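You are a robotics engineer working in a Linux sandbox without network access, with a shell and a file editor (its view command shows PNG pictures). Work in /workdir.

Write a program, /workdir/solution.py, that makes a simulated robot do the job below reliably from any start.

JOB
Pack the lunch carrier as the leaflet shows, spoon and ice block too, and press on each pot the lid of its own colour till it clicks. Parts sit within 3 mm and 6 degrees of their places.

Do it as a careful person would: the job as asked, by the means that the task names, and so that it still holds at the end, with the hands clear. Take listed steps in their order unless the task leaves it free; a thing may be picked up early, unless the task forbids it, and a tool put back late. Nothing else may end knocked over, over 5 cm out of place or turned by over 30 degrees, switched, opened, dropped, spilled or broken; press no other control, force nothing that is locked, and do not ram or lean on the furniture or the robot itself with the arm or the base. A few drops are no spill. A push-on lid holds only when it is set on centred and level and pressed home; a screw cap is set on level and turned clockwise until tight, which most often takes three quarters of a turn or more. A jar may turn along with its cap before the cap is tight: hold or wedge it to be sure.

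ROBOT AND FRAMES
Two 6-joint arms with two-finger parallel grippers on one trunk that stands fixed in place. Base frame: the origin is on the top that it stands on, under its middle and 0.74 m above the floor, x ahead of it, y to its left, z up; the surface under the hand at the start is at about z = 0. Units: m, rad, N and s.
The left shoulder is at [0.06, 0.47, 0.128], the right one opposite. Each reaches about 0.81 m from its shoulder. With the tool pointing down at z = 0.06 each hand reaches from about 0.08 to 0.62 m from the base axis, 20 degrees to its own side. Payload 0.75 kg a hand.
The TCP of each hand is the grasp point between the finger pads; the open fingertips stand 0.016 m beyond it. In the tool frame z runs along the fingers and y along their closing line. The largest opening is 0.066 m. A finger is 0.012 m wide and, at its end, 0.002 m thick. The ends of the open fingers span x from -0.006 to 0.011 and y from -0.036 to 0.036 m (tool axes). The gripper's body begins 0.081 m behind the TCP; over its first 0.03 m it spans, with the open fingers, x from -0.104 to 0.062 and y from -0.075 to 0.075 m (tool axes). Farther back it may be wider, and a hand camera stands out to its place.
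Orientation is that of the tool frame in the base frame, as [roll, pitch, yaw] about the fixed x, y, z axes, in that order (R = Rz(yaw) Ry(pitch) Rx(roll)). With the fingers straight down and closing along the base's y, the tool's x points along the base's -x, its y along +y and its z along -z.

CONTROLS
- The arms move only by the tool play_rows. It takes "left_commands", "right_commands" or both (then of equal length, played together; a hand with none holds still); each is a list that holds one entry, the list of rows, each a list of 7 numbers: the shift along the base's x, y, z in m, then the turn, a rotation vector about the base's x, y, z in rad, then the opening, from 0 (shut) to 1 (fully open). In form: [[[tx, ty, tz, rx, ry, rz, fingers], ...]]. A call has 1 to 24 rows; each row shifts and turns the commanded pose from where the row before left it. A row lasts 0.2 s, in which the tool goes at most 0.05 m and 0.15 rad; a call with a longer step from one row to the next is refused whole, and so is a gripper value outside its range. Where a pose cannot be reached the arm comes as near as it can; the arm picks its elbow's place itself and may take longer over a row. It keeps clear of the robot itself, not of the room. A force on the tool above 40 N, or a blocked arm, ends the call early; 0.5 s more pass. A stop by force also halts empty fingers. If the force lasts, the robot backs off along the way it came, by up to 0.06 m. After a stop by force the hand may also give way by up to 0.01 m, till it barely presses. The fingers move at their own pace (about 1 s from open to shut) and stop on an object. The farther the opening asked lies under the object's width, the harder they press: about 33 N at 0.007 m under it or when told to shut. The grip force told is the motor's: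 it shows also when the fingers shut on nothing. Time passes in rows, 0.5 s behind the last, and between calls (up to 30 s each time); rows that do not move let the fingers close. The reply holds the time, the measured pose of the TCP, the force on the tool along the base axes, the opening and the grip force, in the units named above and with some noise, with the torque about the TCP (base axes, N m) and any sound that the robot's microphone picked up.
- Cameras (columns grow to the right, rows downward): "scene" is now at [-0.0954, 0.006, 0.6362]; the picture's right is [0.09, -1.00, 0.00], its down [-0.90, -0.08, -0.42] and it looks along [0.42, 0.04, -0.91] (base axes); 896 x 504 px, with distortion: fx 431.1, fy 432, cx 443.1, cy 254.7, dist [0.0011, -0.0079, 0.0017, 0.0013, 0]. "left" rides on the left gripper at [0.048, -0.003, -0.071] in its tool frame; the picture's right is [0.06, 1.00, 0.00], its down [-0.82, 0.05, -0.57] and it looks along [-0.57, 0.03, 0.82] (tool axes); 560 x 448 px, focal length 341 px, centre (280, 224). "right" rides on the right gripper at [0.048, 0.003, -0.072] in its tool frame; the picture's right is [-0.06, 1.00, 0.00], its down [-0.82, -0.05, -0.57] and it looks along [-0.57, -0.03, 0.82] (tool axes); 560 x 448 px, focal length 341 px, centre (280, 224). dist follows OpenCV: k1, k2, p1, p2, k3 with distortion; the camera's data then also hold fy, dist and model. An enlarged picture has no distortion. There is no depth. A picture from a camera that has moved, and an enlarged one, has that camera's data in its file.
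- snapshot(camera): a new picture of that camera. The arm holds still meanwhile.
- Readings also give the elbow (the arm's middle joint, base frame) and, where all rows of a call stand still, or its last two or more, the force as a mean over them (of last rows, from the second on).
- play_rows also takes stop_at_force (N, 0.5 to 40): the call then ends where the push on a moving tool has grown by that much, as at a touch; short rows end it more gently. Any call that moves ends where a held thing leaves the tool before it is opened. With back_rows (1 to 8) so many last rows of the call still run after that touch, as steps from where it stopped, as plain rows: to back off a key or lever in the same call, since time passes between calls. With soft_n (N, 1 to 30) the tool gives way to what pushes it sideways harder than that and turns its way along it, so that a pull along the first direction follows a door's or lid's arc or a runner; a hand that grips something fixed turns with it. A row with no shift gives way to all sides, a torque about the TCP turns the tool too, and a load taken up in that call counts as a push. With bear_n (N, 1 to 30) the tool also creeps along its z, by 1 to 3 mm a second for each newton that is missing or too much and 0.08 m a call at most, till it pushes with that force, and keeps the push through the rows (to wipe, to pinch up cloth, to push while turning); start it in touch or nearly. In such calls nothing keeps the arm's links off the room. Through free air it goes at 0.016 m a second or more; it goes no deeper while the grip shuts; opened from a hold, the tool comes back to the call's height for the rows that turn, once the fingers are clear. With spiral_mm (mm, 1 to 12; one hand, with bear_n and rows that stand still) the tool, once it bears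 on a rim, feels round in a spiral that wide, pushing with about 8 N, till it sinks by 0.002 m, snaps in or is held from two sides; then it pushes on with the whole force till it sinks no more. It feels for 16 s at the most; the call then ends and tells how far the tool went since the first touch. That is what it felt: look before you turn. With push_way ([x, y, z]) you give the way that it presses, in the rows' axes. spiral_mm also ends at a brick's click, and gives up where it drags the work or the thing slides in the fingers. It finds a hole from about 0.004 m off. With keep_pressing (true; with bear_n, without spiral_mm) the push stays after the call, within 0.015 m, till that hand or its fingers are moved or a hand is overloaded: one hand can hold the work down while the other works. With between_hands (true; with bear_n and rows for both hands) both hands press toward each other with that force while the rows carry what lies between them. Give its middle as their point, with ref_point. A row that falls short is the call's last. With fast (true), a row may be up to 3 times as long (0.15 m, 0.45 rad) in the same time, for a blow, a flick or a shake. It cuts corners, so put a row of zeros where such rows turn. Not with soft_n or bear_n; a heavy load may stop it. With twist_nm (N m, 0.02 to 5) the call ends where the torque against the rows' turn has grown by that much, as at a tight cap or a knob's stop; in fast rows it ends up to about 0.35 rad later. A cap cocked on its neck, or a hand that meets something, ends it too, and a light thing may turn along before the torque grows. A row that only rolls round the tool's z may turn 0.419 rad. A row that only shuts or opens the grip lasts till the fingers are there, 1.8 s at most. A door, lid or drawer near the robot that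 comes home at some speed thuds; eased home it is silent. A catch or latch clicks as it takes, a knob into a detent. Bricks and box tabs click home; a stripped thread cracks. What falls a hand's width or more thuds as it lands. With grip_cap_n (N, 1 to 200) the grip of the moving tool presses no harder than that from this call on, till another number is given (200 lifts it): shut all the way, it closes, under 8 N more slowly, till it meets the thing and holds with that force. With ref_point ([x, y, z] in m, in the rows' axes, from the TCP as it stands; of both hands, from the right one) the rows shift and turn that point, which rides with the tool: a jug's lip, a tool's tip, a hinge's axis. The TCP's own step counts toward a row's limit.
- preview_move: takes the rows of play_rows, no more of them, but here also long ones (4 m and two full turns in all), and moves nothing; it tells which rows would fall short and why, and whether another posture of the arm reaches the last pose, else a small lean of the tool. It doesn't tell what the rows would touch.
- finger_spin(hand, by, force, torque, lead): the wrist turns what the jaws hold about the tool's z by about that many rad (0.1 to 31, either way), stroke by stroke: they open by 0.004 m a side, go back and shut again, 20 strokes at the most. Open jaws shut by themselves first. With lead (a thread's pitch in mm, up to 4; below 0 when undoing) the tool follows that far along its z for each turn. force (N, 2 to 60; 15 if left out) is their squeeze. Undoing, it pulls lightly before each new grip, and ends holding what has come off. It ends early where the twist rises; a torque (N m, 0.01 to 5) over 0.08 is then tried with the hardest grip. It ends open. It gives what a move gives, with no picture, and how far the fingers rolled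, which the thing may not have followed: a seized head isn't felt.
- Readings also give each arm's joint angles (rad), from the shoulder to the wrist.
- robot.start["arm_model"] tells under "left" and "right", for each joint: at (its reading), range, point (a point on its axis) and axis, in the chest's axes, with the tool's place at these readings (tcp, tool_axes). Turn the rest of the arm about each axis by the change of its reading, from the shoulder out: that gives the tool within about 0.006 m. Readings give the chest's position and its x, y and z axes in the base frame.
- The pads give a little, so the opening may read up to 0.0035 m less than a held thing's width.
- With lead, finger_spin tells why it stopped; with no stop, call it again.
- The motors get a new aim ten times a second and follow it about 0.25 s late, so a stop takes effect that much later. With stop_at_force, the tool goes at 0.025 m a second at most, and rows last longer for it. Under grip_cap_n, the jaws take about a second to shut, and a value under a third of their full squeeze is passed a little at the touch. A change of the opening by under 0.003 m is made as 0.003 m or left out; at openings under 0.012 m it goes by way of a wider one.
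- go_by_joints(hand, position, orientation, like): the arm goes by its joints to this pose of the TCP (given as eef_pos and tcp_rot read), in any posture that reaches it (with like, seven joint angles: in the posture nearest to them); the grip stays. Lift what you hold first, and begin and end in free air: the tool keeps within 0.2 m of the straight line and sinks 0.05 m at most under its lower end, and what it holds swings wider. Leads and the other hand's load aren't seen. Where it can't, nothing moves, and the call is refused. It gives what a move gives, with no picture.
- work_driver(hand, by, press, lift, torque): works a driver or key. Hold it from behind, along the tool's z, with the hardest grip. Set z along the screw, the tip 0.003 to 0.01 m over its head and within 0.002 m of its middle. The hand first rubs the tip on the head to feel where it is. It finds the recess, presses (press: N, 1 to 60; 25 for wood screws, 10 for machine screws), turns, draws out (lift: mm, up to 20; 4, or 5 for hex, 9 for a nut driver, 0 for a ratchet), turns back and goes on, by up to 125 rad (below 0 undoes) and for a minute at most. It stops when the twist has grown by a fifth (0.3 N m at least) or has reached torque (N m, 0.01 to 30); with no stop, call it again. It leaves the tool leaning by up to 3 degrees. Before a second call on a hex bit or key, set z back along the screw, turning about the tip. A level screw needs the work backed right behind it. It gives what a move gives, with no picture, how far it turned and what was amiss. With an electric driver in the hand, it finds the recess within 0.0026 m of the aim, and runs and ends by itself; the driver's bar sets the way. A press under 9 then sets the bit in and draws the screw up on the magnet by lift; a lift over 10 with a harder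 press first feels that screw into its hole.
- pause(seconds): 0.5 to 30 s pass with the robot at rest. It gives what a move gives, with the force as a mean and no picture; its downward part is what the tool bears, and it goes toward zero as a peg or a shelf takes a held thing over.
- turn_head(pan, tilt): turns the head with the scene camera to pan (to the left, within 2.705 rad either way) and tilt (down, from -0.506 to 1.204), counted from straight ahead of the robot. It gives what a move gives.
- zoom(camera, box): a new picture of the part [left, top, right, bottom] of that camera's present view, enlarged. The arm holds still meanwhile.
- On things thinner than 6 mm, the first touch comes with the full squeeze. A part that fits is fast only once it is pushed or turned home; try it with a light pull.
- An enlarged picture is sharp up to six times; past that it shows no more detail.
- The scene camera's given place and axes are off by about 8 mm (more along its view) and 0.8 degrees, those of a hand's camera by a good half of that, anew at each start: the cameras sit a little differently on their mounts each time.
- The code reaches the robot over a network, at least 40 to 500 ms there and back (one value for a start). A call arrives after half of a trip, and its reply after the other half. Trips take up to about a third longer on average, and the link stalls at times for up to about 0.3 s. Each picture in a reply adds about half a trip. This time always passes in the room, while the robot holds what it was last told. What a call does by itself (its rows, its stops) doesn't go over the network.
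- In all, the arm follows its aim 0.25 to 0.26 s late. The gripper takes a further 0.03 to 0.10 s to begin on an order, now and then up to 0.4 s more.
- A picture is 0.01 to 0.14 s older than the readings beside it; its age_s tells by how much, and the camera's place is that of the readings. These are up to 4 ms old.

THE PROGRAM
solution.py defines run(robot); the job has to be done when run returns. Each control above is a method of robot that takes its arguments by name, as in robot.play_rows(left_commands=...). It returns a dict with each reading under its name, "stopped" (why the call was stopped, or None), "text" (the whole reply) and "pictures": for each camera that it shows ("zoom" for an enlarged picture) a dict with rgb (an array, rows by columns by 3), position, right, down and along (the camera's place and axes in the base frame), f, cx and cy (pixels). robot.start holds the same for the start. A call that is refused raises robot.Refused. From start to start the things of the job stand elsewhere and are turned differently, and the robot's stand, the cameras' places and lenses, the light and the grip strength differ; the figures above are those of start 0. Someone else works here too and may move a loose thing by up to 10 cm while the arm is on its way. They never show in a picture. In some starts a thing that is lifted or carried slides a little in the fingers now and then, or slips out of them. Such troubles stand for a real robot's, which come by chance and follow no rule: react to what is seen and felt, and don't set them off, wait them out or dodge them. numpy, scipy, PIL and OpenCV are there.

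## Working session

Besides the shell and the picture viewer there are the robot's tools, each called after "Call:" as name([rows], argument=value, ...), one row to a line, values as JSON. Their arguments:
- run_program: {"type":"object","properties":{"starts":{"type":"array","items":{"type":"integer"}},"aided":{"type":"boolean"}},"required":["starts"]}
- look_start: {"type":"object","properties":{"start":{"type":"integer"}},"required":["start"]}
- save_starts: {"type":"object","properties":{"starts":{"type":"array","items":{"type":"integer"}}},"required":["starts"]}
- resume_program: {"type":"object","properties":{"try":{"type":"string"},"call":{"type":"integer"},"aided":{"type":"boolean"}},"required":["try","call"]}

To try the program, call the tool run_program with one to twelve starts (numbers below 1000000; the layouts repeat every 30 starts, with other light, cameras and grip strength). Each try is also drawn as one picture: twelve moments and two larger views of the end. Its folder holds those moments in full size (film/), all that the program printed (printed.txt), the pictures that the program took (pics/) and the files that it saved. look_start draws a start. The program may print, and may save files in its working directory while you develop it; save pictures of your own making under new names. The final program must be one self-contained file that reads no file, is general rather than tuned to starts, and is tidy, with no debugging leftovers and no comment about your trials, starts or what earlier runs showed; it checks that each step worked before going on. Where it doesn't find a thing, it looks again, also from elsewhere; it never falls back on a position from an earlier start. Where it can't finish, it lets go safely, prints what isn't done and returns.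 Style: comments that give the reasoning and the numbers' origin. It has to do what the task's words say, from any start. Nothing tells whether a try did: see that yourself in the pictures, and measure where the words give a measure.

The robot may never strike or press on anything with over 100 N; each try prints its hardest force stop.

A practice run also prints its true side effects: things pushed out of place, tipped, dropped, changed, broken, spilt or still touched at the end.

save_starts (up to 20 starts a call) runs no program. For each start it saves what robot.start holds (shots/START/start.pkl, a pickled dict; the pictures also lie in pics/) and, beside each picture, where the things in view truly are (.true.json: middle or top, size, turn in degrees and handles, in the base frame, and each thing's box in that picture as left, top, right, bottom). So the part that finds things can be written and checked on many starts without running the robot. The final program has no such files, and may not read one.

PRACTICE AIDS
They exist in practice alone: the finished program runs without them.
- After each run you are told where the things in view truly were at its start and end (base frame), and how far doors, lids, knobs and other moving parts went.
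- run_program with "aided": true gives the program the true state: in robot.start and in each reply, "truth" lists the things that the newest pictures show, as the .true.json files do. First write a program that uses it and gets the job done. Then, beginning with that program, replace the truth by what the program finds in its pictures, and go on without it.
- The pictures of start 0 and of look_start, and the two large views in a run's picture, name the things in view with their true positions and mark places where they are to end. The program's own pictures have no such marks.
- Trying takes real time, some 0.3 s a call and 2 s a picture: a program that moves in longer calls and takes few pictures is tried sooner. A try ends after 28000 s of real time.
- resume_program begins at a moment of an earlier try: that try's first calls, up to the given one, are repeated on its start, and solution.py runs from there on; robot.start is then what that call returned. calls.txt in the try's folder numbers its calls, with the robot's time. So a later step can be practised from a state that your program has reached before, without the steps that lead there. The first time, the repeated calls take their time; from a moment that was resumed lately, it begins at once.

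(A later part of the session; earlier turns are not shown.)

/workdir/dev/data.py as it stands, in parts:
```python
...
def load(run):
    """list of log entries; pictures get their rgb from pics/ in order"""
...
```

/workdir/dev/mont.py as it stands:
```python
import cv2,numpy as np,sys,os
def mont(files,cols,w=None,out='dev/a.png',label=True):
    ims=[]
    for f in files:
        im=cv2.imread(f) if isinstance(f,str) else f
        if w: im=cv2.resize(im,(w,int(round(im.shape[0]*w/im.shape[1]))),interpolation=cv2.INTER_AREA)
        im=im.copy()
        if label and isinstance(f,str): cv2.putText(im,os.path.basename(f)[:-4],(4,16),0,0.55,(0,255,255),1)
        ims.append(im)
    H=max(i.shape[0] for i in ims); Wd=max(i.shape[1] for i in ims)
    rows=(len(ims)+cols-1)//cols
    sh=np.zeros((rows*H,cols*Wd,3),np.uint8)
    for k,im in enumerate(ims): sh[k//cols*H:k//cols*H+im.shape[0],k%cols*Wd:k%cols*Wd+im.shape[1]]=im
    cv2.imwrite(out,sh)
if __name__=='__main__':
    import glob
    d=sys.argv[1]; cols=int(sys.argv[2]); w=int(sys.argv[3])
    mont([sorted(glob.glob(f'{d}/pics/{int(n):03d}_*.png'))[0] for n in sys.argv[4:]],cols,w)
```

View /workdir/start0/pics/000_scene.png

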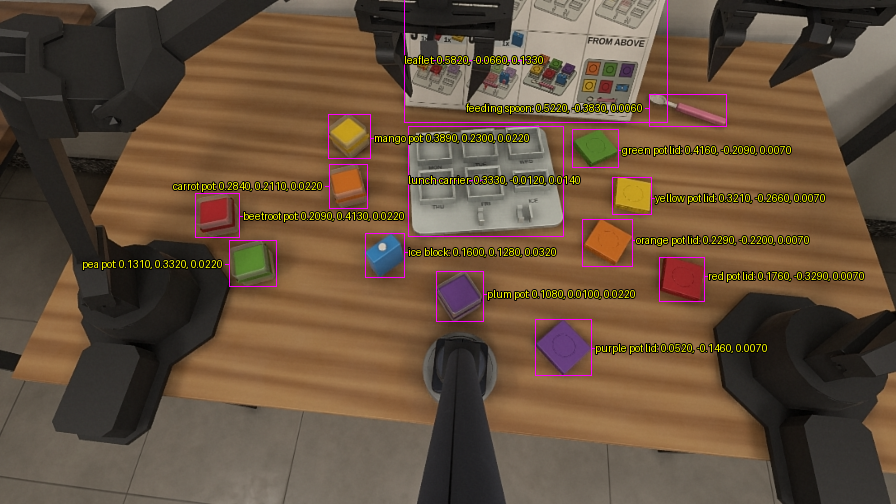

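```bash
cd /workdir; cat dev/car0.py dev/car1.py dev/parts0.py dev/fing0.py
```

```text
import sys; sys.path.insert(0,'/workdir/dev')
from v0 import *; from data import load; from mont import mont
par=dict(ph=.008,pr=.018,pe=.0015,px=.08,y1=.062,y2=-.012,wo=.0295,wz=.026,wi=.026,wc=.023,iox=.0295,ioy=.0165,iix=.026,iiy=.013,iz=.026,ic=.023,ix=.08,iy=-.012)
def model(q):
    M=[('plate',rbox(.125,.102,0,q['ph'],q['pr'],q['pe']))]
    B=[]
    for c in [(-q['px'],q['y1']),(0,q['y1']),(q['px'],q['y1']),(-q['px'],q['y2']),(0,q['y2'])]:
        M+=[('rim',rrect(q['wo'],q['wo'],q['wz'],c=c)),('hole',rrect(q['wi'],q['wi'],q['wc'],c=c))]
        B.append(([c[0]-q['wo'],c[1]-q['wo'],0],[c[0]+q['wo'],c[1]+q['wo'],q['wz']]))
    c=(q['ix'],q['iy'])
    M+=[('rim',rrect(q['iox'],q['ioy'],q['iz'],c=c)),('hole',rrect(q['iix'],q['iiy'],q['ic'],c=c))]
    B.append(([c[0]-q['iox'],c[1]-q['ioy'],0],[c[0]+q['iox'],c[1]+q['ioy'],q['iz']]))
    return M,B
def measure(v,T,q,R,kinds=('plate','rim','hole')):
    M,B=model(q); o=inv(T)[:3,3]; out=[]
    for m,(kind,P) in enumerate(M):
        if kind not in kinds: continue
        i,j,t,n=outline(v,T,P); X=P[i]+(P[j]-P[i])*t[:,None]; uv=v.px(ap(T,X))
        ok=(uv>4).all(1)&(uv<[v.w-5,v.h-5]).all(1)
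        for b,(lo,hi) in enumerate(B):
            if b!=(m-1)//2: ok&=~boxhit(o,X,np.array(lo)-.001,np.array(hi)+.001)
        if kind=='hole':
            ctr=P.mean(0); e=(P[i]+P[j])/2-ctr; e/=np.linalg.norm(e,axis=1)[:,None]+1e-9
            ray=o-X; ok&=(ray*e).sum(1)<0.7*ray[:,2]
        if not ok.any(): continue
        i,j,t,n,X,uv=[a[ok] for a in (i,j,t,n,X,uv)]
        pr=profiles(v,uv,n,R); lum=pr.mean(2)
        if kind=='plate': F=(pr[...,2]-pr[...,0])/(pr[...,2]+pr[...,0]+10)*3
        else: F=np.log(lum+5)*(1 if kind=='rim' else -1)
        g=F[:,:-2]-F[:,2:]; g=g[:,1:-1]  # s=-R-1..R+1
        s=np.arange(-R,R+1); gm=g[:,1:-1]
        peak=(gm>=g[:,:-2])&(gm>=g[:,2:])&(gm>(.1 if kind=='plate' else .035))
        dark=np.minimum(lum[:,:-6],lum[:,6:])<48
        sc=np.where(peak&~dark,np.minimum(gm,.2)*np.exp(-.5*(s/(.7*R))**2),0); k=sc.argmax(1); r=np.arange(len(k))
        a,b,c=g[r,k],g[r,k+1],g[r,k+2]; off=s[k]+.5*(a-c)/np.minimum(a-2*b+c,-1e-6)
        ok=sc[r,k]>0
        out.append((m,i[ok],j[ok],t[ok],n[ok],(uv+off[:,None]*n)[ok],X[ok]))
    return out
def fitpose(v,T,q,sched,kinds=('plate','rim','hole')):
    for R in sched:
        ms=measure(v,T,q,R,kinds)
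        X=np.vstack([m[6] for m in ms]); n=np.vstack([m[4] for m in ms]); tg=np.vstack([m[5] for m in ms])
        for it in range(5):
            Pc=ap(T,X); r=((tg-v.px(Pc))*n).sum(1)
            g=np.c_[n,-(n*Pc[:,:2]).sum(1)/Pc[:,2]]*v.f/Pc[:,2:]; g=g@T[:3,:3]
            J=np.c_[g,np.cross(X,g)]
            w=1/(1+(r/max(.5,R/(2+it)))**2)
            T=T@twist(np.linalg.solve((J.T*w)@J+np.diag([1e5]*3+[1e3]*3),(J.T*w)@r))
    return T,r,ms
def truthT(t):
    return pose(rz(np.radians(t['yaw'])),[t['centre'][0],t['centre'][1],0])
def show(v,T,q,scale=2):
    M,B=model(q); it=[]
    for kind,P in M:
        i,j,t,n=outline(v,T,P,6); it.append((v.px(ap(T,P[i]+(P[j]-P[i])*t[:,None])),(0,0,255) if kind!='hole' else (255,0,0)))
    return draw(v,it,scale)
if __name__=='__main__':
    P,L=load('006_start4'); ims=[]
    Tc=truthT(P[0]['truth']['lunch carrier'])
    v=View(P[1]); T,r,ms=fitpose(v,inv(v.T)@Tc,par,[40,20,10,5],('plate',)); print(np.median(np.abs(r)))
    cv2.imwrite('dev/a.png',show(v,T,par,2)[100:900,400:1400])
import sys; sys.path.insert(0,'/workdir/dev')
from car0 import *
import pickle
from scipy.optimize import least_squares
par.update(y1=.061,y2=-.019,iy=-.019,wo=.030,iox=.030,ioy=.017,wi=.026,iix=.026,iiy=.013,ph=.012,wz=.027,iz=.027,wc=.0246,ic=.0246,pe=.002)
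views=[]
for run in ('005_start0','005_start4'):
    P,L=load(run); Tc=truthT(P[0]['truth']['lunch carrier'])
    for k,p in enumerate(P):
        if p['cam']=='scene' and not p['zoom']: continue
        if p['cam']!='scene' and p['read'][p['cam']+'_width']<.06: continue
        v=View(p); T0=inv(v.T)@Tc
        best=None
        for trial in range(6):
            rng=np.random.default_rng(trial)
            T=twist(np.r_[0,0,0,rng.normal(size=3)*.04*(trial>0)])@T0
            try:
                T,r,ms=fitpose(v,T,par,[50,30,15],('plate',))
                T,r,ms=fitpose(v,T,par,[12,8,5,3,3])
            except Exception as e: continue
            sc=(np.abs(r)<.7).sum()
            if best is None or sc>best[0]: best=(sc,T,r)
        views.append(dict(run=run,k=k,p=p,v=v,T=best[1],Tc=Tc))
        E=untwist(inv(v.T)@Tc@inv(best[1]))
        if 0: print(run,k,p['cam'],best[0],len(best[2]),np.round(E[:3]*1000,1),np.round(np.degrees(E[3:]),1))
keys=list(par)
for rep in range(3):
    use=[]
    for w in views:
        w['T'],r,w['ms']=fitpose(w['v'],w['T'],par,[4,3])
        if (np.abs(r)<.7).mean()>.6: use.append(w)
    def res(x):
        q=dict(zip(keys,x[:len(keys)])); M,B=model(q); out=[]
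        for a,w in enumerate(use):
            T=w['T']@twist(x[len(keys)+6*a:][:6])
            X=np.vstack([M[m][1][i]+(M[m][1][j]-M[m][1][i])*t[:,None] for m,i,j,t,n,tg,_ in w['ms']])
            out.append(((np.vstack([m[5] for m in w['ms']])-w['v'].px(ap(T,X)))*np.vstack([m[4] for m in w['ms']])).sum(1))
        return np.concatenate(out)
    x=np.r_[[par[k] for k in keys],np.zeros(6*len(use))]
    for it in range(4):
        r=res(x); J=np.array([(res(x+1e-6*e)-r)/1e-6 for e in np.eye(len(x))]).T
        wt=1/(1+(r/.3)**2); x=x-np.linalg.solve((J.T*wt)@J+1e3*np.eye(len(x)),(J.T*wt)@r)
    par.update(zip(keys,x[:len(keys)]))
    print(len(use),np.median(np.abs(r)),{k:round(float(v)*1000,2) for k,v in par.items()})
for w in views:
    w['T'],r,ms=fitpose(w['v'],w['T'],par,[4,3]); w['good']=(np.abs(r)<.7).mean()
pickle.dump((par,[dict(run=w['run'],k=w['k'],cam=w['p']['cam'],zoom=w['p']['zoom'],read=w['p']['read'],Tv=w['v'].T,T=w['T'],Tc=w['Tc'],good=w['good']) for w in views]),open('dev/car1.pkl','wb'))
import sys; sys.path.insert(0,'/workdir/dev')
from kin import *; from v0 import *; import pickle; from data import load; from mont import mont
import car0
from scipy.optimize import least_squares
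np.set_printoptions(precision=2,suppress=True,linewidth=200)
C0={'left':pose(Rot.from_rotvec([-0.4902,-0.4619,1.4595]).as_matrix(),[.0476,-.0028,-.0713]),'right':pose(Rot.from_rotvec([-0.4692,-0.498,1.5745]).as_matrix(),[.0474,.0028,-.0718])}
SIDE={'left':1,'right':-1}
cpar,V=pickle.load(open('/workdir/dev/car1.pkl','rb'))
def camT(x,h,Tv):
    T=fk(SIDE[h],ik(SIDE[h],Tv@inv(C0[h]))+x[:6])[0]@twist(x[6:12])@C0[h]; T[:3,3]+=x[12:15]; return T
CAL={}
for run in ('005_start0','005_start4'):
  for h in C0:
    W=[w for w in V if w['run']==run and w['cam']==h and w['good']>.6 and not w['zoom']]
    f=lambda x:np.r_[np.concatenate([untwist(inv(camT(x,h,w['Tv']))@w['Tc']@twist([x[15],x[16],0,0,0,x[17]])@inv(w['T']))/([.0004]*3+[.002]*3) for w in W]),x/np.r_[[.05]*6,[.004]*3,[.008]*3,[.003]*3,.0004,.0004,.005]]
    CAL[run[4:],h]=least_squares(f,np.zeros(18),loss='soft_l1').x
HUE=dict(red=(0,14),orange=(27,11),yellow=(49,12),green=(95,28),blue=(207,18),purple=(275,30),pink=(342,18))
COL={'carrot pot':'orange','pea pot':'green','plum pot':'purple','mango pot':'yellow','beetroot pot':'red','ice block':'blue','feeding spoon':'pink'}
def tint(rgb,c):
    hsv=cv2.cvtColor(rgb,cv2.COLOR_RGB2HSV); m,w=HUE[c]
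    return hsv[...,1]*hsv[...,2]/(hsv[...,2]+12)*np.clip(2-2*np.abs((hsv[...,0]-m+180)%360-180)/w+1,0,1)
def through(X,o,z,half):
    Y=o+(X-o)*((z-o[2])/(X[:,2]-o[2]))[:,None]; return (np.abs(Y[:,:2])<half).all(1)
par={'pot':dict(fh=.023,fz=.036,fe=.002,fr=.005,rh=.0235,rr=.005,rz=.044,bh=.0253,b0=.019,b1=.026),
     'lid':dict(h=.028,z=.013,r=.001,e=.001),'ice':dict(hx=.025,hy=.012,z=.06,r=.002,e=.002),'spoon':dict(x0=-.019,x1=.071,hy=.007,z=.012,r=.003,e=.003)}
def model(kind,q):
    if kind=='pot':
        M=[(rbox(q['fh'],q['fh'],.02,q['fz'],q['fr'],q['fe']),lambda X,o:through(X,o,q['rz'],q['rh']-.0015)&(X[:,2]>.03)),(rrect(q['rh'],q['rh'],q['rz'],q['rr']),lambda X,o:through(X,o,q['fz'],q['fh']-.002))]
        for k in range(4):
            R=rz(k*np.pi/2); M.append((np.array([[q['bh'],y*q['bh'],z] for y in (-1,1) for z in (q['b0'],q['b1'])])@R.T,lambda X,o,R=R:((o-X)@R[:,0]>.25*np.linalg.norm(o-X,axis=1))))
        return M
    T=lambda X,o:np.ones(len(X),bool)
    if kind=='lid': return [(rbox(q['h'],q['h'],0,q['z'],q['r'],q['e'],e0=.0001),T)]
    if kind=='ice': return [(rbox(q['hx'],q['hy'],0,q['z'],q['r'],q['e']),T)]
    return [(rbox((q['x1']-q['x0'])/2,q['hy'],0,q['z'],q['r'],q['e'],c=((q['x1']+q['x0'])/2,0)),T)]
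def measure(v,T,M,col,R):
    o=inv(T)[:3,3]; out=[]
    for m,(P,vis) in enumerate(M):
        i,j,t,n=outline(v,T,P,3); X=P[i]+(P[j]-P[i])*t[:,None]; uv=v.px(ap(T,X))
        ok=(uv>4).all(1)&(uv<[v.w-5,v.h-5]).all(1)&vis(X,o)
        if not ok.any(): continue
        i,j,t,n,X,uv=[a[ok] for a in (i,j,t,n,X,uv)]
        pr=profiles(v,uv,n,R); F=tint(pr,col); g=np.linalg.norm(pr[:,2:]-pr[:,:-2],axis=2)[:,1:-1]; gm=g[:,1:-1]; s=np.arange(-R,R+1)
        drop=F[:,1:-5]-F[:,5:-1]; dark=pr.max(2)[:,6:]<45
        sc=np.where((gm>=g[:,:-2])&(gm>=g[:,2:])&(drop>.1)&~dark,np.minimum(drop,.3)*np.exp(-.5*(s/(.7*R))**2),0); k=sc.argmax(1); r=np.arange(len(k))
        a,b,c=g[r,k],g[r,k+1],g[r,k+2]; off=s[k]+.5*(a-c)/np.minimum(a-2*b+c,-1e-6); ok=sc[r,k]>0
        out.append((m,i[ok],j[ok],t[ok],n[ok],(uv+off[:,None]*n)[ok]))
    return out
obs={k:[] for k in par}
for run in ('005_start0','005_start4','006_start4'):
    P,L=load(run); tr=L[0][2]['truth']
    for p in P:
        if p['cam']=='scene' or p['read'][p['cam']+'_width']<.06: continue
        v=View(p); Tc=camT(CAL[run[4:],p['cam']],p['cam'],v.T)
        for t in tr:
            n=t['name']; kind='lid' if 'lid' in n else 'pot' if 'pot' in n else 'ice' if 'ice' in n else 'spoon' if 'spoon' in n else None
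            if not kind: continue
            To=car0.truthT(t); c=ap(inv(Tc),t['centre']); uv=v.px(c)
            if c[2]>.05 and c[2]<.3 and (uv>20).all() and (uv<[540,430]).all() and v.rgb[int(uv[1]),int(uv[0])].max()>60:
                obs[kind].append(dict(v=v,Tc=Tc,To=To,key=(run[4:],n),col=COL.get(n,n.split()[0]),d=c[2],x=np.zeros(6)))
ims=[]
for kind,O in obs.items():
    q=par[kind]; names=list(q); keys=sorted({o['key'] for o in O}); G={k:np.zeros(3) for k in keys}; q0=np.array(list(q.values()))
    def TT(o,g,x): return inv(o['Tc']@twist(x))@o['To']@twist([g[0],g[1],0,0,0,g[2]])
    for R in (10,8,6,4,3,3,3):
        M=model(kind,q)
        for o in O: o['ms']=measure(o['v'],TT(o,G[o['key']],o['x']),M,o['col'],R)
        nq=len(names); N=nq+3*len(keys)+6*len(O)
        for it in range(2):
            H=np.zeros((N,N)); b=np.zeros(N); allr=[]; qv=np.array([q[k] for k in names])
            Ms=[model(kind,dict(zip(names,qv+1e-6*e))) for e in np.eye(nq)]; M=model(kind,q)
            for a,o in enumerate(O):
                if not o['ms']: continue
                def res(M,g,x):
                    X=np.vstack([M[m][0][i]+(M[m][0][j]-M[m][0][i])*t[:,None] for m,i,j,t,n,tg in o['ms']])
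                    return ((np.vstack([m[5] for m in o['ms']])-o['v'].px(ap(TT(o,g,x),X)))*np.vstack([m[4] for m in o['ms']])).sum(1)
                g,x=G[o['key']],o['x']; r=res(M,g,x); allr.append(r)
                J=(np.array([res(m,g,x) for m in Ms]+[res(M,g+1e-6*e[:3],x+1e-6*e[3:]) for e in np.eye(9)])-r).T/1e-6
                w=1/(1+(r/max(.4,R/4))**2)/1.0; ix=np.r_[:nq,nq+3*keys.index(o['key'])+np.arange(3),nq+3*len(keys)+6*a+np.arange(6)]
                H[np.ix_(ix,ix)]+=(J.T*w)@J; b[ix]-=(J.T*w)@r
            pr=np.r_[[.002 if k!='rz' else .0002 for k in names],np.tile([.001,.001,.01],len(keys)),np.tile([.0006]*3+[.002]*3,len(O))]
            cur=np.r_[qv-q0,np.concatenate([G[k] for k in keys]),np.concatenate([o['x'] for o in O])]
            dx=np.linalg.solve(H+np.diag(1/pr**2),b-cur/pr**2); q.update(zip(names,qv+dx[:nq]))
            for i,k in enumerate(keys): G[k]+=dx[nq+3*i:][:3]
            for a,o in enumerate(O): o['x']+=dx[nq+3*len(keys)+6*a:][:6]
    allr=np.concatenate(allr); print(kind,len(O),len(allr),np.median(np.abs(allr)).round(3),{k:round(float(x)*1e3,2) for k,x in q.items()})
    for o in sorted(O,key=lambda o:o['d'])[0:7:3]:
        T=TT(o,G[o['key']],o['x']); pts=[]
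        for P,vis in model(kind,q):
            i,j,t,n=outline(o['v'],T,P,4); X=P[i]+(P[j]-P[i])*t[:,None]; pts.append(o['v'].px(ap(T,X[vis(X,inv(T)[:3,3])])))
        pts=np.vstack(pts); im=cv2.copyMakeBorder(draw(o['v'],[(pts,(255,255,0))],2),400,400,400,400,0); c=(pts.mean(0)*2+400).astype(int); ims.append(im[c[1]-190:c[1]+190,c[0]-190:c[0]+190])
mont(ims,4)
pickle.dump(CAL,open('/workdir/dev/cal0.pkl','wb'))
import sys; sys.path.insert(0,'/workdir/dev')
from kin import *; from v0 import *; import pickle; from data import load; from mont import mont
from scipy.optimize import least_squares
np.set_printoptions(precision=2,suppress=True,linewidth=200)
C0={'left':pose(Rot.from_rotvec([-0.4902,-0.4619,1.4595]).as_matrix(),[.0476,-.0028,-.0713]),'right':pose(Rot.from_rotvec([-0.4692,-0.498,1.5745]).as_matrix(),[.0474,.0028,-.0718])}
obs=[]
for s in range(40):
    d=pickle.load(open(f'/workdir/shots/{s}/start.pkl','rb'))
    for h in C0: obs.append(dict(key=(s,h),h=h,v=View(d['pictures'][h]),w=d[h+'_width']))
for run,s in (('005_start0',0),('005_start4',4)):
    P,L=load(run)
    for p in P:
        if p['cam']!='scene' and not p['zoom'] and .01<p['read'][p['cam']+'_width']<.06: obs.append(dict(key=(s,p['cam']),h=p['cam'],v=View(p),w=p['read'][p['cam']+'_width']))
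# A, B, far end of outer edge, far end of inner edge (y from the pad's face)
x0=np.array([.006,.0015,.016, -.006,0,.016, .012,.014,-.014, -.016,0,-.03])
def pts(x,w):
    A,B,D,E=x.reshape(4,3); out=[];tan=[];sgn=[]
    for sd in (1,-1):
        for a,b,n in ((D,A,14),(A,B,6),(B,E,24)):
            t=np.linspace(.12,.88,n)[:,None] if n==6 else np.linspace(.04,.96,n)[:,None]
            P=a+(b-a)*t+[0,w/2,0]; out.append(P*[1,sd,1]); tan.append(np.tile((b-a)*[1,sd,1],(n,1))); sgn+=[sd]*n
    return np.vstack(out),np.vstack(tan),np.array(sgn)
def meas(o,x,m,R):
    v=o['v']; T=inv(twist(np.r_[m[:3],0,0,0])@C0[o['h']]@twist(np.r_[0,0,0,m[3:]])); P,D,sg=pts(x,o['w']); uv=v.px(ap(T,P)); d=v.px(ap(T,P+D*.01))-uv
    n=np.c_[-d[:,1],d[:,0]]*sg[:,None]/np.linalg.norm(d,axis=1)[:,None]
    pr=profiles(v,uv,n,R); F=pr.max(2); g=(F[:,2:]-F[:,:-2])[:,1:-1]; gm=g[:,1:-1]; s=np.arange(-R,R+1)
    peak=(gm>=g[:,:-2])&(gm>=g[:,2:])&(gm>12)&(F[:,:-6]<60)
    sc=np.where(peak,np.minimum(gm,40)*np.exp(-.5*(s/R)**2),0); k=sc.argmax(1); r=np.arange(len(k))
    a,b,c=g[r,k],g[r,k+1],g[r,k+2]; off=s[k]+.5*(a-c)/np.minimum(a-2*b+c,-1e-6)
    o['ok']=(sc[r,k]>0)&(uv>2).all(1)&(uv<[558,446]).all(1); o['tg']=uv+off[:,None]*n; o['n']=n; o['uv']=uv
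def res(o,x,m):
    T=inv(twist(np.r_[m[:3],0,0,0])@C0[o['h']]@twist(np.r_[0,0,0,m[3:]]))
    return ((o['tg']-o['v'].px(ap(T,pts(x,o['w'])[0])))*o['n']).sum(1)[o['ok']]
keys=sorted({o['key'] for o in obs}); M={k:np.zeros(6) for k in keys}; x=x0.copy()
pm=np.r_[[.003]*3,[.006]*3]
for R in (45,45,30,20,12,8,5,4,3,3):
    for o in obs: meas(o,x,M[o['key']],R)
    for it in range(3):
        N=12+6*len(keys); H=np.zeros((N,N)); b=np.zeros(N); allr=[]
        for o in obs:
            m=M[o['key']]; r=res(o,x,m); allr.append(r)
            J=np.array([(res(o,x+1e-6*e[:12],m+1e-6*e[12:])-r)/1e-6 for e in np.eye(18)]).T
            w=1/(1+(r/max(.4,R/8))**2)/max(.3,R/8)**2; ix=np.r_[:12,12+6*keys.index(o['key'])+np.arange(6)]
            H[np.ix_(ix,ix)]+=(J.T*w)@J; b[ix]-=(J.T*w)@r
        pr=np.r_[np.array([.003,.003,.003,.003,.003,.003,.01,.01,.0001,.01,.01,.0001]),np.tile(pm,len(keys))]; cur=np.r_[x-x0,np.concatenate([M[k] for k in keys])]
        dx=np.linalg.solve(H+np.diag(1/pr**2),b-cur/pr**2); x+=dx[:12]
        for i,k in enumerate(keys): M[k]+=dx[12+6*i:][:6]
    allr=np.concatenate(allr); print(R,len(allr),np.median(np.abs(allr)),x*1e3)
Ms=np.array([M[k] for k in keys]); print('std',Ms.std(0)*1e3,'max',np.abs(Ms).max(0)*1e3, 'mean L',Ms[::2].mean(0)*1e3,'R',Ms[1::2].mean(0)*1e3)
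for k in ((0,'left'),(4,'left'),(0,'right'),(4,'right')): print(k,M[k]*1e3)
print(sorted([int((np.abs(res(o,x,M[o['key']]))<.7).sum()) for o in obs]))
mont([draw(o['v'],[(o['uv'],(0,0,255))],1) for o in (obs[5],obs[81],obs[82])],3)
```

```bash
cd /workdir; cat dev/kin1.py dev/leaf0.py dev/fr1.py; cat solution.py; ls runs runs/006_start4 runs/006_start4/pics | head -80
```

```text
import sys; sys.path.insert(0,'/workdir/dev')
from kin import *; import pickle
from scipy.optimize import least_squares
par,V=pickle.load(open('/workdir/dev/car1.pkl','rb'))
np.set_printoptions(precision=2,suppress=True,linewidth=200)
for h in ('left','right'):
    Cs=[]
    for s in range(40):
        d=pickle.load(open(f'/workdir/shots/{s}/start.pkl','rb')); p=d['pictures'][h]
        Cs.append(inv(readT(d,h))@pose(np.array([p['right'],p['down'],p['along']]).T,p['position']))
    Cs=np.array(Cs); print(h,'C',Cs[:,:3,3].mean(0)*1e3,Cs[:,:3,3].std(0)*1e3,np.round(Rot.from_matrix(Cs[:,:3,:3]).mean().as_rotvec(),4).tolist(),Cs[:,:3,:3].std(0).max())
    Cm=pose(Rot.from_matrix(Cs[:,:3,:3]).mean().as_matrix(),Cs[:,:3,3].mean(0))
    side=1 if h=='left' else -1
    for run in ('005_start0','005_start4'):
        W=[w for w in V if w['run']==run and w['cam']==h and w['good']>.6 and not w['zoom']]
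        W=[w for w in W if abs((inv(readT(w['read'],h))@w['Tv'])[2,3]-np.median([(inv(readT(u['read'],h))@u['Tv'])[2,3] for u in W]))<.0015]
        A=np.vstack([np.c_[readT(w['read'],h)[:3,:3],np.eye(3)] for w in W]); b=np.concatenate([w['Tv'][:3,3]-readT(w['read'],h)[:3,3] for w in W])
        x=np.linalg.lstsq(A,b,rcond=None)[0]; print(run,'C+world',x*1e3,(b-A@x).std()*1e3)
        for mode in ('read','pic','read+sag','read+shift'):
            def res(x):
                out=[]
                for w in W:
                    Tr=readT(w['read'],h) if mode!='pic' else w['Tv']@inv(Cm)
                    q=ik(side,Tr); dq=x[:6].copy()
                    if mode=='read+sag': dq[1]+=x[15]*np.sin(q[1]+.2)+x[16]*np.sin(q[1]+q[2]); dq[2]+=x[17]*np.sin(q[1]+q[2])
                    Tt=fk(side,q+dq)[0]@twist(x[6:12])
                    if mode=='read+shift': Tt[:3,3]+=x[15:18]*.1
                    M=w['Tc']@twist([x[12],x[13],0,0,0,x[14]])@inv(w['T'])@inv(Cm)
                    e=untwist(inv(Tt)@M); out.append(e/([.0004]*3+[.002]*3))
                return np.r_[np.concatenate(out),x/np.r_[[.05]*6,[.004]*3,[.008]*3,.0004,.0004,.005,.03,.03,.03]]
            s=least_squares(res,np.zeros(18)); r=s.fun[:-18].reshape(-1,6)
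            print('  ',mode,'cost %.0f'%(2*s.cost),'rms',r[:,:3].std(0)*.4,'dq',np.degrees(s.x[:6]),'mnt',s.x[6:9]*1e3,np.degrees(s.x[9:12]),s.x[15:]*100)
import sys; sys.path.insert(0,'/workdir/dev')
from v0 import *; import json
from scipy.optimize import least_squares
np.set_printoptions(precision=1,suppress=True,linewidth=200)
def V(n):
    p=json.load(open(f'runs/004_start0/pics/{n}.json')); p['rgb']=cv2.imread(f'runs/004_start0/pics/{n}.png')[:,:,::-1].copy(); return View(p)
v=V('004_zoom')
uv=np.array([[173,473],[772,431],[137,34],[766,4]])
def f(x):
    T=pose(rz(x[2]),[x[0],x[1],0])@twist([0,0,0,x[5],0,0]); a=x[3]; L=x[4]
    P=np.array([[-.21,0,.004],[.21,0,.004],[-.21,L*np.sin(a),.004+L*np.cos(a)],[.21,L*np.sin(a),.004+L*np.cos(a)]])
    return np.r_[(v.px(ap(inv(v.T@twist([0,0,x[6],0,x[7],x[8]]))@T,P))-uv).ravel(),x[5]/.01,x[6]/.008,x[7]/.01,x[8]/.01,(.004+L*np.cos(a)-.265)/.001]
s=least_squares(f,[.485,-.066,-np.pi/2,.3,.28,0,0,0,0]); print(s.x*1e3,np.degrees(s.x[3]),s.fun)
L=s.x[4]
H=cv2.getPerspectiveTransform(uv.astype(np.float32),np.float32([[-.21,0],[.21,0],[-.21,L],[.21,L]]))
print(cv2.perspectiveTransform(np.float32([[[646,321],[687,318],[728,316],[647,362],[688,359],[729,356]]]),H)*1e3)
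# rectify the plan panel from the sharper zoom
im=cv2.imread('runs/004_start0/pics/008_zoom.png')
c=np.float32([[1394,689],[1482,683],[1570,677],[1396,776],[1484,770],[1572,764]])-[896,506]
H,_=cv2.findHomography(c,np.float32([[-80,61],[0,61],[80,61],[-80,-19],[0,-19],[80,-19]]))
print(cv2.perspectiveTransform(np.float32([[[1458,840],[1557,835],[1559,835],[1564,835],[1474,839],[1539,835],[1401,843]]])-[896,506],H))
import sys; sys.path.insert(0,'/workdir/dev')
from kin import *; import pickle
np.set_printoptions(precision=1,suppress=True,linewidth=200)
L=pickle.load(open(f'/workdir/runs/{sys.argv[1]}/log.pkl','rb')); prev=None; lag=0; hp=None
for name,k,r,tag in L:
    if tag and tag[1] in sys.argv[2:]:
        h=tag[1]; side=1 if h=='left' else -1
        if h!=hp: lag=0
        hp=h
        q=ik(side,readT(r,h)); m=q-ik(side,readT(prev,h)); lag=lag+tag[2]-m
        J=np.array([np.r_[np.cross(a,np.array(r[h+'_eef_pos'])-p),a] for a,p in fk(side,q)[1]]).T
        tau=-J.T@np.r_[r[h+'_contact_force'],r[h+'_ft_torque']]
        print(h[0],int(tag[2][0]*1e3),tag[3:],'mv',m*1e3,'lag',np.round(lag*1e3).astype(int),'tau',np.round(tau*100).astype(int))
    prev=r
import numpy as np, pickle, time
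from scipy.spatial.transform import Rotation as Rot
LOG=[]
class W:
    """logging wrapper"""
    def __init__(s,robot):
        s.r=robot; s.last=robot.start; s.n=0; s.grip={'left':1.0,'right':1.0}
        LOG.append(('start',{},s.strip(robot.start),None))
    def strip(s,r):
        r=dict(r); r['pictures']={k:{a:b for a,b in v.items() if a!='rgb'} for k,v in r.get('pictures',{}).items()}
        return r
    def call(s,name,tag=None,**k):
        s.n+=1
        r=getattr(s.r,name)(**k)
        LOG.append((name,k,s.strip(r),tag))
        if 'left_eef_pos' in r: s.last=r
        if r.get('stopped'): print('STOP',s.n,r['stopped'])
        return r
    def pose(s,h):
        return np.array(s.last[h+'_eef_pos']),Rot.from_euler('xyz',s.last[h+'_tcp_rot'])
    def rel(s,h,d,rv=(0,0,0),g=None,step=0.04,still=0,tag=None,**k):
        if g is not None: s.grip[h]=g
        d=np.array(d,float); rv=np.array(rv,float)
        n=max(1,int(np.ceil(np.linalg.norm(d)/step)),int(np.ceil(np.linalg.norm(rv)/0.14)))
        rows=[[*map(float,d/n),*map(float,rv/n),s.grip[h]]]*n+[[0,0,0,0,0,0,s.grip[h]]]*still
        for i in range(0,len(rows),24):
            r=s.call('play_rows',tag=tag,**{h+'_commands':[rows[i:i+24]]},**k)
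        return r
    def go(s,h,p,R,**k):
        p0,R0=s.pose(h)
        return s.rel(h,np.array(p)-p0,(R*R0.inv()).as_rotvec(),**k)
    def save(s):
        pickle.dump(LOG,open('log.pkl','wb'))
def down(yaw=0,tilt=0):
    """yaw: heading of the camera's view (deg); tilt>0: tip leans along the heading"""
    return Rot.from_euler('z',yaw,degrees=True)*Rot.from_euler('y',-tilt,degrees=True)*Rot.from_matrix(np.diag([-1.,1,-1]))
def proj(p,P):
    d=np.array(P)-p['position']; z=d@p['along']
    return p['cx']+p['f']*(d@p['right'])/z, p['cy']+p['f']*(d@p['down'])/z
"""first vision core, for measuring the parts"""
import numpy as np, cv2
from scipy.spatial.transform import Rotation as Rot
def pose(R=np.eye(3),p=(0,0,0)):
    T=np.eye(4); T[:3,:3]=R; T[:3,3]=p; return T
def inv(T): return pose(T[:3,:3].T,-T[:3,:3].T@T[:3,3])
def rz(a): c,s=np.cos(a),np.sin(a); return np.array([[c,-s,0],[s,c,0],[0,0,1]])
def ap(T,P): return np.asarray(P)@T[:3,:3].T+T[:3,3]
def twist(x): return pose(Rot.from_rotvec(x[3:]).as_matrix(),x[:3])
def untwist(T): return np.r_[T[:3,3],Rot.from_matrix(T[:3,:3]).as_rotvec()]
class View:
    def __init__(s,p):
        rgb=p['rgb']; s.f,s.cx,s.cy=p['f'],p['cx'],p['cy']
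        if 'dist' in p:
            K=np.array([[s.f,0,s.cx],[0,p['fy'],s.cy],[0,0,1]]); K2=K.copy(); K2[1,1]=s.f
            rgb=cv2.undistort(rgb,K,np.array(p['dist']),None,K2)
        s.rgb=cv2.GaussianBlur(rgb.astype(np.float32),(0,0),0.7); s.raw=rgb
        U,_,V=np.linalg.svd(np.array([p['right'],p['down'],p['along']]).T)
        s.T=pose(U@V,p['position']); s.h,s.w=rgb.shape[:2]
    def px(s,Pc): return Pc[...,:2]/Pc[...,2:]*s.f+[s.cx-.5,s.cy-.5]
def rrect(hx,hy,z,r=0,c=(0,0),n=5):
    if r==0: return np.array([[c[0]+a*hx,c[1]+b*hy,z] for a,b in ((1,1),(-1,1),(-1,-1),(1,-1))])
    out=[]
    for k,(a,b) in enumerate(((1,1),(-1,1),(-1,-1),(1,-1))):
        for t in np.linspace(0,np.pi/2,n)+k*np.pi/2: out.append([c[0]+a*(hx-r)+r*np.cos(t),c[1]+b*(hy-r)+r*np.sin(t),z])
    return np.array(out)
def rbox(hx,hy,z0,z1,r,e,c=(0,0),e0=None):
    e0=e if e0 is None else e0
    out=[]
    for t in np.linspace(0,np.pi/2,4):
        for ee,z in ((e,z1-e+e*np.sin(t)),(e0,z0+e0-e0*np.sin(t))):
            d=ee*(1-np.cos(t)); out.append(rrect(hx-d,hy-d,z,max(r-d,1e-5),c))
    return np.vstack(out)
def outline(v,T,P,step=4):
    """samples on the outline of convex point set P: (i,j,t) index form"""
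    Pc=ap(T,P)
    if (Pc[:,2]<0.01).any():
        ok=np.flatnonzero(Pc[:,2]>=0.01)
        if len(ok)<3: return np.zeros(0,int),np.zeros(0,int),np.zeros(0),np.zeros((0,2))
    else: ok=np.arange(len(P))
    uv=v.px(Pc[ok]); h=cv2.convexHull(uv.astype(np.float32),returnPoints=False)[:,0]
    i=ok[h]; j=np.roll(i,-1); a=uv[h]; d=np.roll(a,-1,0)-a; L=np.linalg.norm(d,axis=1)+1e-9
    cum=np.r_[0,np.cumsum(L)]; s=np.arange(step/2,cum[-1],step); k=np.searchsorted(cum,s)-1
    t=(s-cum[k])/L[k]
    keep=(L[k]<12)|((t*L[k]>3)&((1-t)*L[k]>3))
    zi,zj=Pc[i[k],2],Pc[j[k],2]; t=t*zi/(t*zi+(1-t)*zj)
    n=np.c_[d[k,1],-d[k,0]]/L[k,None]
    return i[k][keep],j[k][keep],t[keep],n[keep]
def boxhit(o,P,lo,hi):
    d=P-o; d=np.where(np.abs(d)<1e-9,1e-9,d)
    t0=(np.array(lo)-o)/d; t1=(np.array(hi)-o)/d
    a=np.minimum(t0,t1).max(1); b=np.maximum(t0,t1).min(1)
    return (a<b)&(b>0)&(a<1-0.002/np.linalg.norm(d,axis=1))
def profiles(v,uv,n,R):
    s=np.arange(-R-3,R+4,dtype=np.float32)
    tang=np.c_[-n[:,1],n[:,0]]; acc=0
    for o in (-1,0,1):
        g=(uv+o*tang)[:,None]+s[None,:,None]*n[:,None]
        acc=acc+cv2.remap(v.rgb,g[...,0].astype(np.float32),g[...,1].astype(np.float32),cv2.INTER_LINEAR,borderMode=cv2.BORDER_REPLICATE)
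    return acc/3
def draw(v,items,scale=2):
    im=cv2.resize(v.raw[:,:,::-1],None,fx=scale,fy=scale,interpolation=cv2.INTER_CUBIC)
    for uv,col in items:
        for p in uv:
            if np.all(np.abs(p)<5000): cv2.circle(im,tuple(np.round(((p+.5)*scale-.5)*16).astype(int)),12,col,-1,cv2.LINE_AA,4)
    return im
import numpy as np
from scipy.spatial.transform import Rotation as Rot
def ry(a): c,s=np.cos(a),np.sin(a); return np.array([[c,0,s],[0,1,0],[-s,0,c]])
UP=np.hypot(.3,.06); BEND=np.arctan2(.06,.3); FORE=.3; HAND=.1997
def fk(side,q):
    """q: azimuth, shoulder, elbow, roll, pitch, spin (own signs); R = Rz(q0) Ry(q1+q2) Rz(q3) Ry(q4) Rz(q5)"""
    S=np.array([.06,.47*side,.128]); R0=rz(q[0]); E=S+R0@ry(q[1]+BEND)[:,2]*UP
    R2=R0@ry(q[1]+q[2]); Wp=E+R2[:,2]*FORE; R3=R2@rz(q[3]); R=R3@ry(q[4])@rz(q[5])
    ax=[(np.array([0,0,1.]),S),(R0[:,1],S),(R0[:,1],E),(R2[:,2],Wp),(R3[:,1],Wp),(R[:,2],Wp)]
    return pose(R,Wp+R[:,2]*HAND),ax
def ik(side,T):
    S=np.array([.06,.47*side,.128]); d=T[:3,3]-T[:3,2]*HAND-S; r=np.hypot(d[0],d[1]); L=np.linalg.norm(d)
    az=np.arctan2(d[1],d[0]); lean=np.arctan2(r,d[2])
    a=np.arccos(np.clip((UP**2+L*L-FORE**2)/(2*UP*L),-1,1)); b=np.arccos(np.clip((FORE**2+L*L-UP**2)/(2*FORE*L),-1,1))
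    q1=lean-a-BEND; q2=lean+b-q1
    M=(rz(az)@ry(q1+q2)).T@T[:3,:3]
    return np.array([az,q1,q2,np.arctan2(M[1,2],M[0,2]),np.arccos(np.clip(M[2,2],-1,1)),np.arctan2(M[2,1],-M[2,0])])
def readT(r,h): return pose(Rot.from_euler('xyz',r[h+'_tcp_rot']).as_matrix(),r[h+'_eef_pos'])
def run(robot):
    w=W(robot)
    for h,side,P in (('left',1,[0.3,0.05,0.14]),('right',-1,[0.25,-0.25,0.14])):
        w.go(h,P,down(-90*side),still=3)
        def dq(d,n=1,still=2,tag=None):
            T=readT(w.last,h); q=ik(side,T); T2=fk(side,q+d)[0]
            rv=Rot.from_matrix(T2[:3,:3]@T[:3,:3].T).as_rotvec(); dp=T2[:3,3]-T[:3,3]
            rows=[[*map(float,dp/n),*map(float,rv/n),1.0]]*n+[[0,0,0,0,0,0,1.0]]*still
            w.call('play_rows',tag=('dq',h,d,n,still),**{h+'_commands':[rows]})
        u=np.array([1,1,-1,1,1,1.])
        dq(u*.05,3)
        for i in range(10): dq(-u*.005)
        w.call('pause',seconds=3,tag=('dq',h,u*0,0,15))
        for i in range(5): dq(u*.01,still=0)
        w.call('pause',seconds=1,tag=('dq',h,u*0,0,5))
        for a,n in ((-.06,1),(.06,1),(-.06,6),(.06,6),(-.04,2),(.04,2)): dq(u*a,n)
        w.call('pause',seconds=10,tag=('dq',h,u*0,0,50))
        w.go(h,[0.3,0.38*side,0.25],down(0))
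    w.save()
runs:
002_start1
004_start0
005_start0
005_start4
006_start4
007_start4

runs/006_start4:
calls.txt
film
film.png
log.pkl
pics
printed.txt
solution.py

runs/006_start4/pics:
000_left.json
000_left.png
000_right.json
000_right.png
000_scene.json
000_scene.png
005_scene.json
005_scene.png
006_zoom.json
006_zoom.png
007_zoom.json
007_zoom.png
008_zoom.json
008_zoom.png
009_zoom.json
009_zoom.png
013_right.json
013_right.png
014_zoom.json
014_zoom.png
018_right.json
018_right.png
019_zoom.json
019_zoom.png
022_right.json
022_right.png
023_zoom.json
023_zoom.png
027_right.json
027_right.png
028_zoom.json
028_zoom.png
032_right.json
032_right.png
033_zoom.json
033_zoom.png
037_right.json
037_right.png
038_zoom.json
038_zoom.png
041_right.json
041_right.png
042_zoom.json
042_zoom.png
046_right.json
046_right.png
047_zoom.json
047_zoom.png
051_right.json
051_right.png
056_right.json
056_right.png
061_right.json
061_right.png
066_right.json
066_right.png
071_right.json
071_right.png
077_left.json
077_left.png
082_left.json
082_left.png
```

```bash
cd /workdir; python dev/mont.py runs/006_start4 4 420 13 18 22 27 32 37 41 46 51 56 61 66; cat shots/0/pics/000_scene.true.json | head -60; python -c "
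import pickle
d=pickle.load(open('shots/0/start.pkl','rb'))
print(d.keys()); print(d['text'][:1500]); print({k:v for k,v in d['pictures']['scene'].items() if k!='rgb'})
"
```

```text
{"time_s": 0.0, "things": [{"name": "lunch carrier", "centre": [0.333, -0.012, 0.014], "size": [0.25, 0.204, 0.027], "yaw": -80.0, "tilt": 0, "foot_top_z": [0.0, 0.027], "box": [408, 126, 563, 236]}, {"name": "carrot pot", "centre": [0.284, 0.211, 0.022], "size": [0.05, 0.05, 0.044], "yaw": -68.0, "tilt": 0, "foot_top_z": [0.0, 0.044], "box": [329, 164, 367, 208]}, {"name": "pea pot", "centre": [0.131, 0.332, 0.022], "size": [0.05, 0.05, 0.044], "yaw": 23.0, "tilt": 0, "foot_top_z": [0.0, 0.044], "box": [229, 240, 276, 286]}, {"name": "plum pot", "centre": [0.108, 0.01, 0.022], "size": [0.05, 0.05, 0.044], "yaw": 127.0, "tilt": 0, "foot_top_z": [0.0, 0.044], "box": [436, 271, 483, 321]}, {"name": "mango pot", "centre": [0.389, 0.23, 0.022], "size": [0.05, 0.05, 0.044], "yaw": -128.0, "tilt": 0, "foot_top_z": [0.0, 0.044], "box": [328, 114, 370, 158]}, {"name": "beetroot pot", "centre": [0.209, 0.413, 0.022], "size": [0.05, 0.05, 0.044], "yaw": -162.0, "tilt": 0, "foot_top_z": [0.0, 0.044], "box": [195, 193, 239, 237]}, {"name": "ice block", "centre": [0.16, 0.128, 0.032], "size": [0.05, 0.024, 0.064], "yaw": -45.0, "tilt": 0, "foot_top_z": [0.0, 0.064], "box": [365, 233, 404, 277]}, {"name": "feeding spoon", "centre": [0.522, -0.383, 0.006], "size": [0.142, 0.024, 0.012], "yaw": -111.0, "tilt": 0, "foot_top_z": [0.0, 0.012], "box": [649, 94, 726, 126]}, {"name": "orange pot lid", "centre": [0.229, -0.22, 0.007], "size": [0.056, 0.056, 0.013], "yaw": 150.0, "tilt": 0, "foot_top_z": [0.0, 0.013], "box": [582, 219, 632, 266]}, {"name": "green pot lid", "centre": [0.416, -0.209, 0.007], "size":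 [0.056, 0.056, 0.013], "yaw": 123.0, "tilt": 0, "foot_top_z": [0.0, 0.013], "box": [572, 129, 618, 167]}, {"name": "purple pot lid", "centre": [0.052, -0.146, 0.007], "size": [0.056, 0.056, 0.013], "yaw": -45.0, "tilt": 0, "foot_top_z": [0.0, 0.013], "box": [535, 319, 591, 375]}, {"name": "yellow pot lid", "centre": [0.321, -0.266, 0.007], "size": [0.056, 0.056, 0.013], "yaw": 82.0, "tilt": 0, "foot_top_z": [0.0, 0.013], "box": [612, 177, 651, 214]}, {"name": "red pot lid", "centre": [0.176, -0.329, 0.007], "size": [0.056, 0.056, 0.013], "yaw": 77.0, "tilt": 0, "foot_top_z": [0.0, 0.013], "box": [659, 257, 704, 301]}, {"name": "leaflet", "centre": [0.582, -0.066, 0.133], "size": [0.42, 0.193, 0.265], "yaw": -90.0, "tilt": 0, "foot_top_z": [0.0, 0.265], "box": [404, -6, 667, 122]}]}dict_keys(['stopped', 'text', 'clock', 'left_eef_pos', 'left_tcp_rot', 'left_contact_force', 'left_ft_torque', 'left_width', 'left_finger_force', 'left_joint angles', 'left_elbow', 'right_eef_pos', 'right_tcp_rot', 'right_contact_force', 'right_ft_torque', 'right_width', 'right_finger_force', 'right_joint angles', 'right_elbow', 'chest position', 'chest axes', 'head pan, tilt', 'pictures', 'arm_model'])
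clock: 0.0
left_eef_pos: [0.2828, 0.0561, 0.2617]
left_tcp_rot: [3.128, -0.007, 3.136]
left_contact_force: [0.2, 0.5, -0.2]
left_ft_torque: [-0.01, -0.02, -0.03]
left_width: 0.066
left_finger_force: 0.0
left_joint angles: [1.077, 0.464, 0.0, 0.796, 0.0, 1.897, 1.072]
left_elbow: [0.1487, 0.3048, 0.37]
right_eef_pos: [0.3069, -0.2841, 0.2883]
right_tcp_rot: [-3.133, -0.01, -3.14]
right_contact_force: [0.2, 0.6, 0.5]
right_ft_torque: [-0.01, 0.02, 0.03]
right_width: 0.066
right_finger_force: 0.0
right_joint angles: [0.646, -0.14, 0.0, 1.527, 0.0, 1.768, 0.642]
right_elbow: [0.0728, -0.4598, 0.4331]
chest position: [0.0001, -0.0, 0.1278]
chest axes: [[1.0, -0.0002, 0.0], [0.0002, 1.0, 0.0], [0.0, 0.0, 1.0]]
head pan, tilt: [0.091, 1.138]
{'position': array([-0.0954,  0.006 ,  0.6362]), 'right': array([ 0.091 , -0.9958,  0.    ]), 'down': array([-0.9041, -0.0827, -0.4193]), 'along': array([ 0.4175,  0.0382, -0.9079]), 'f': 431.1, 'cx': 443.1, 'cy': 254.7, 'fy': 432.0, 'dist': array([ 0.0011, -0.0079,  0.0017,  0.0013,  0.    ]), 'model': 'radial', 'age_s': 0.05}
```

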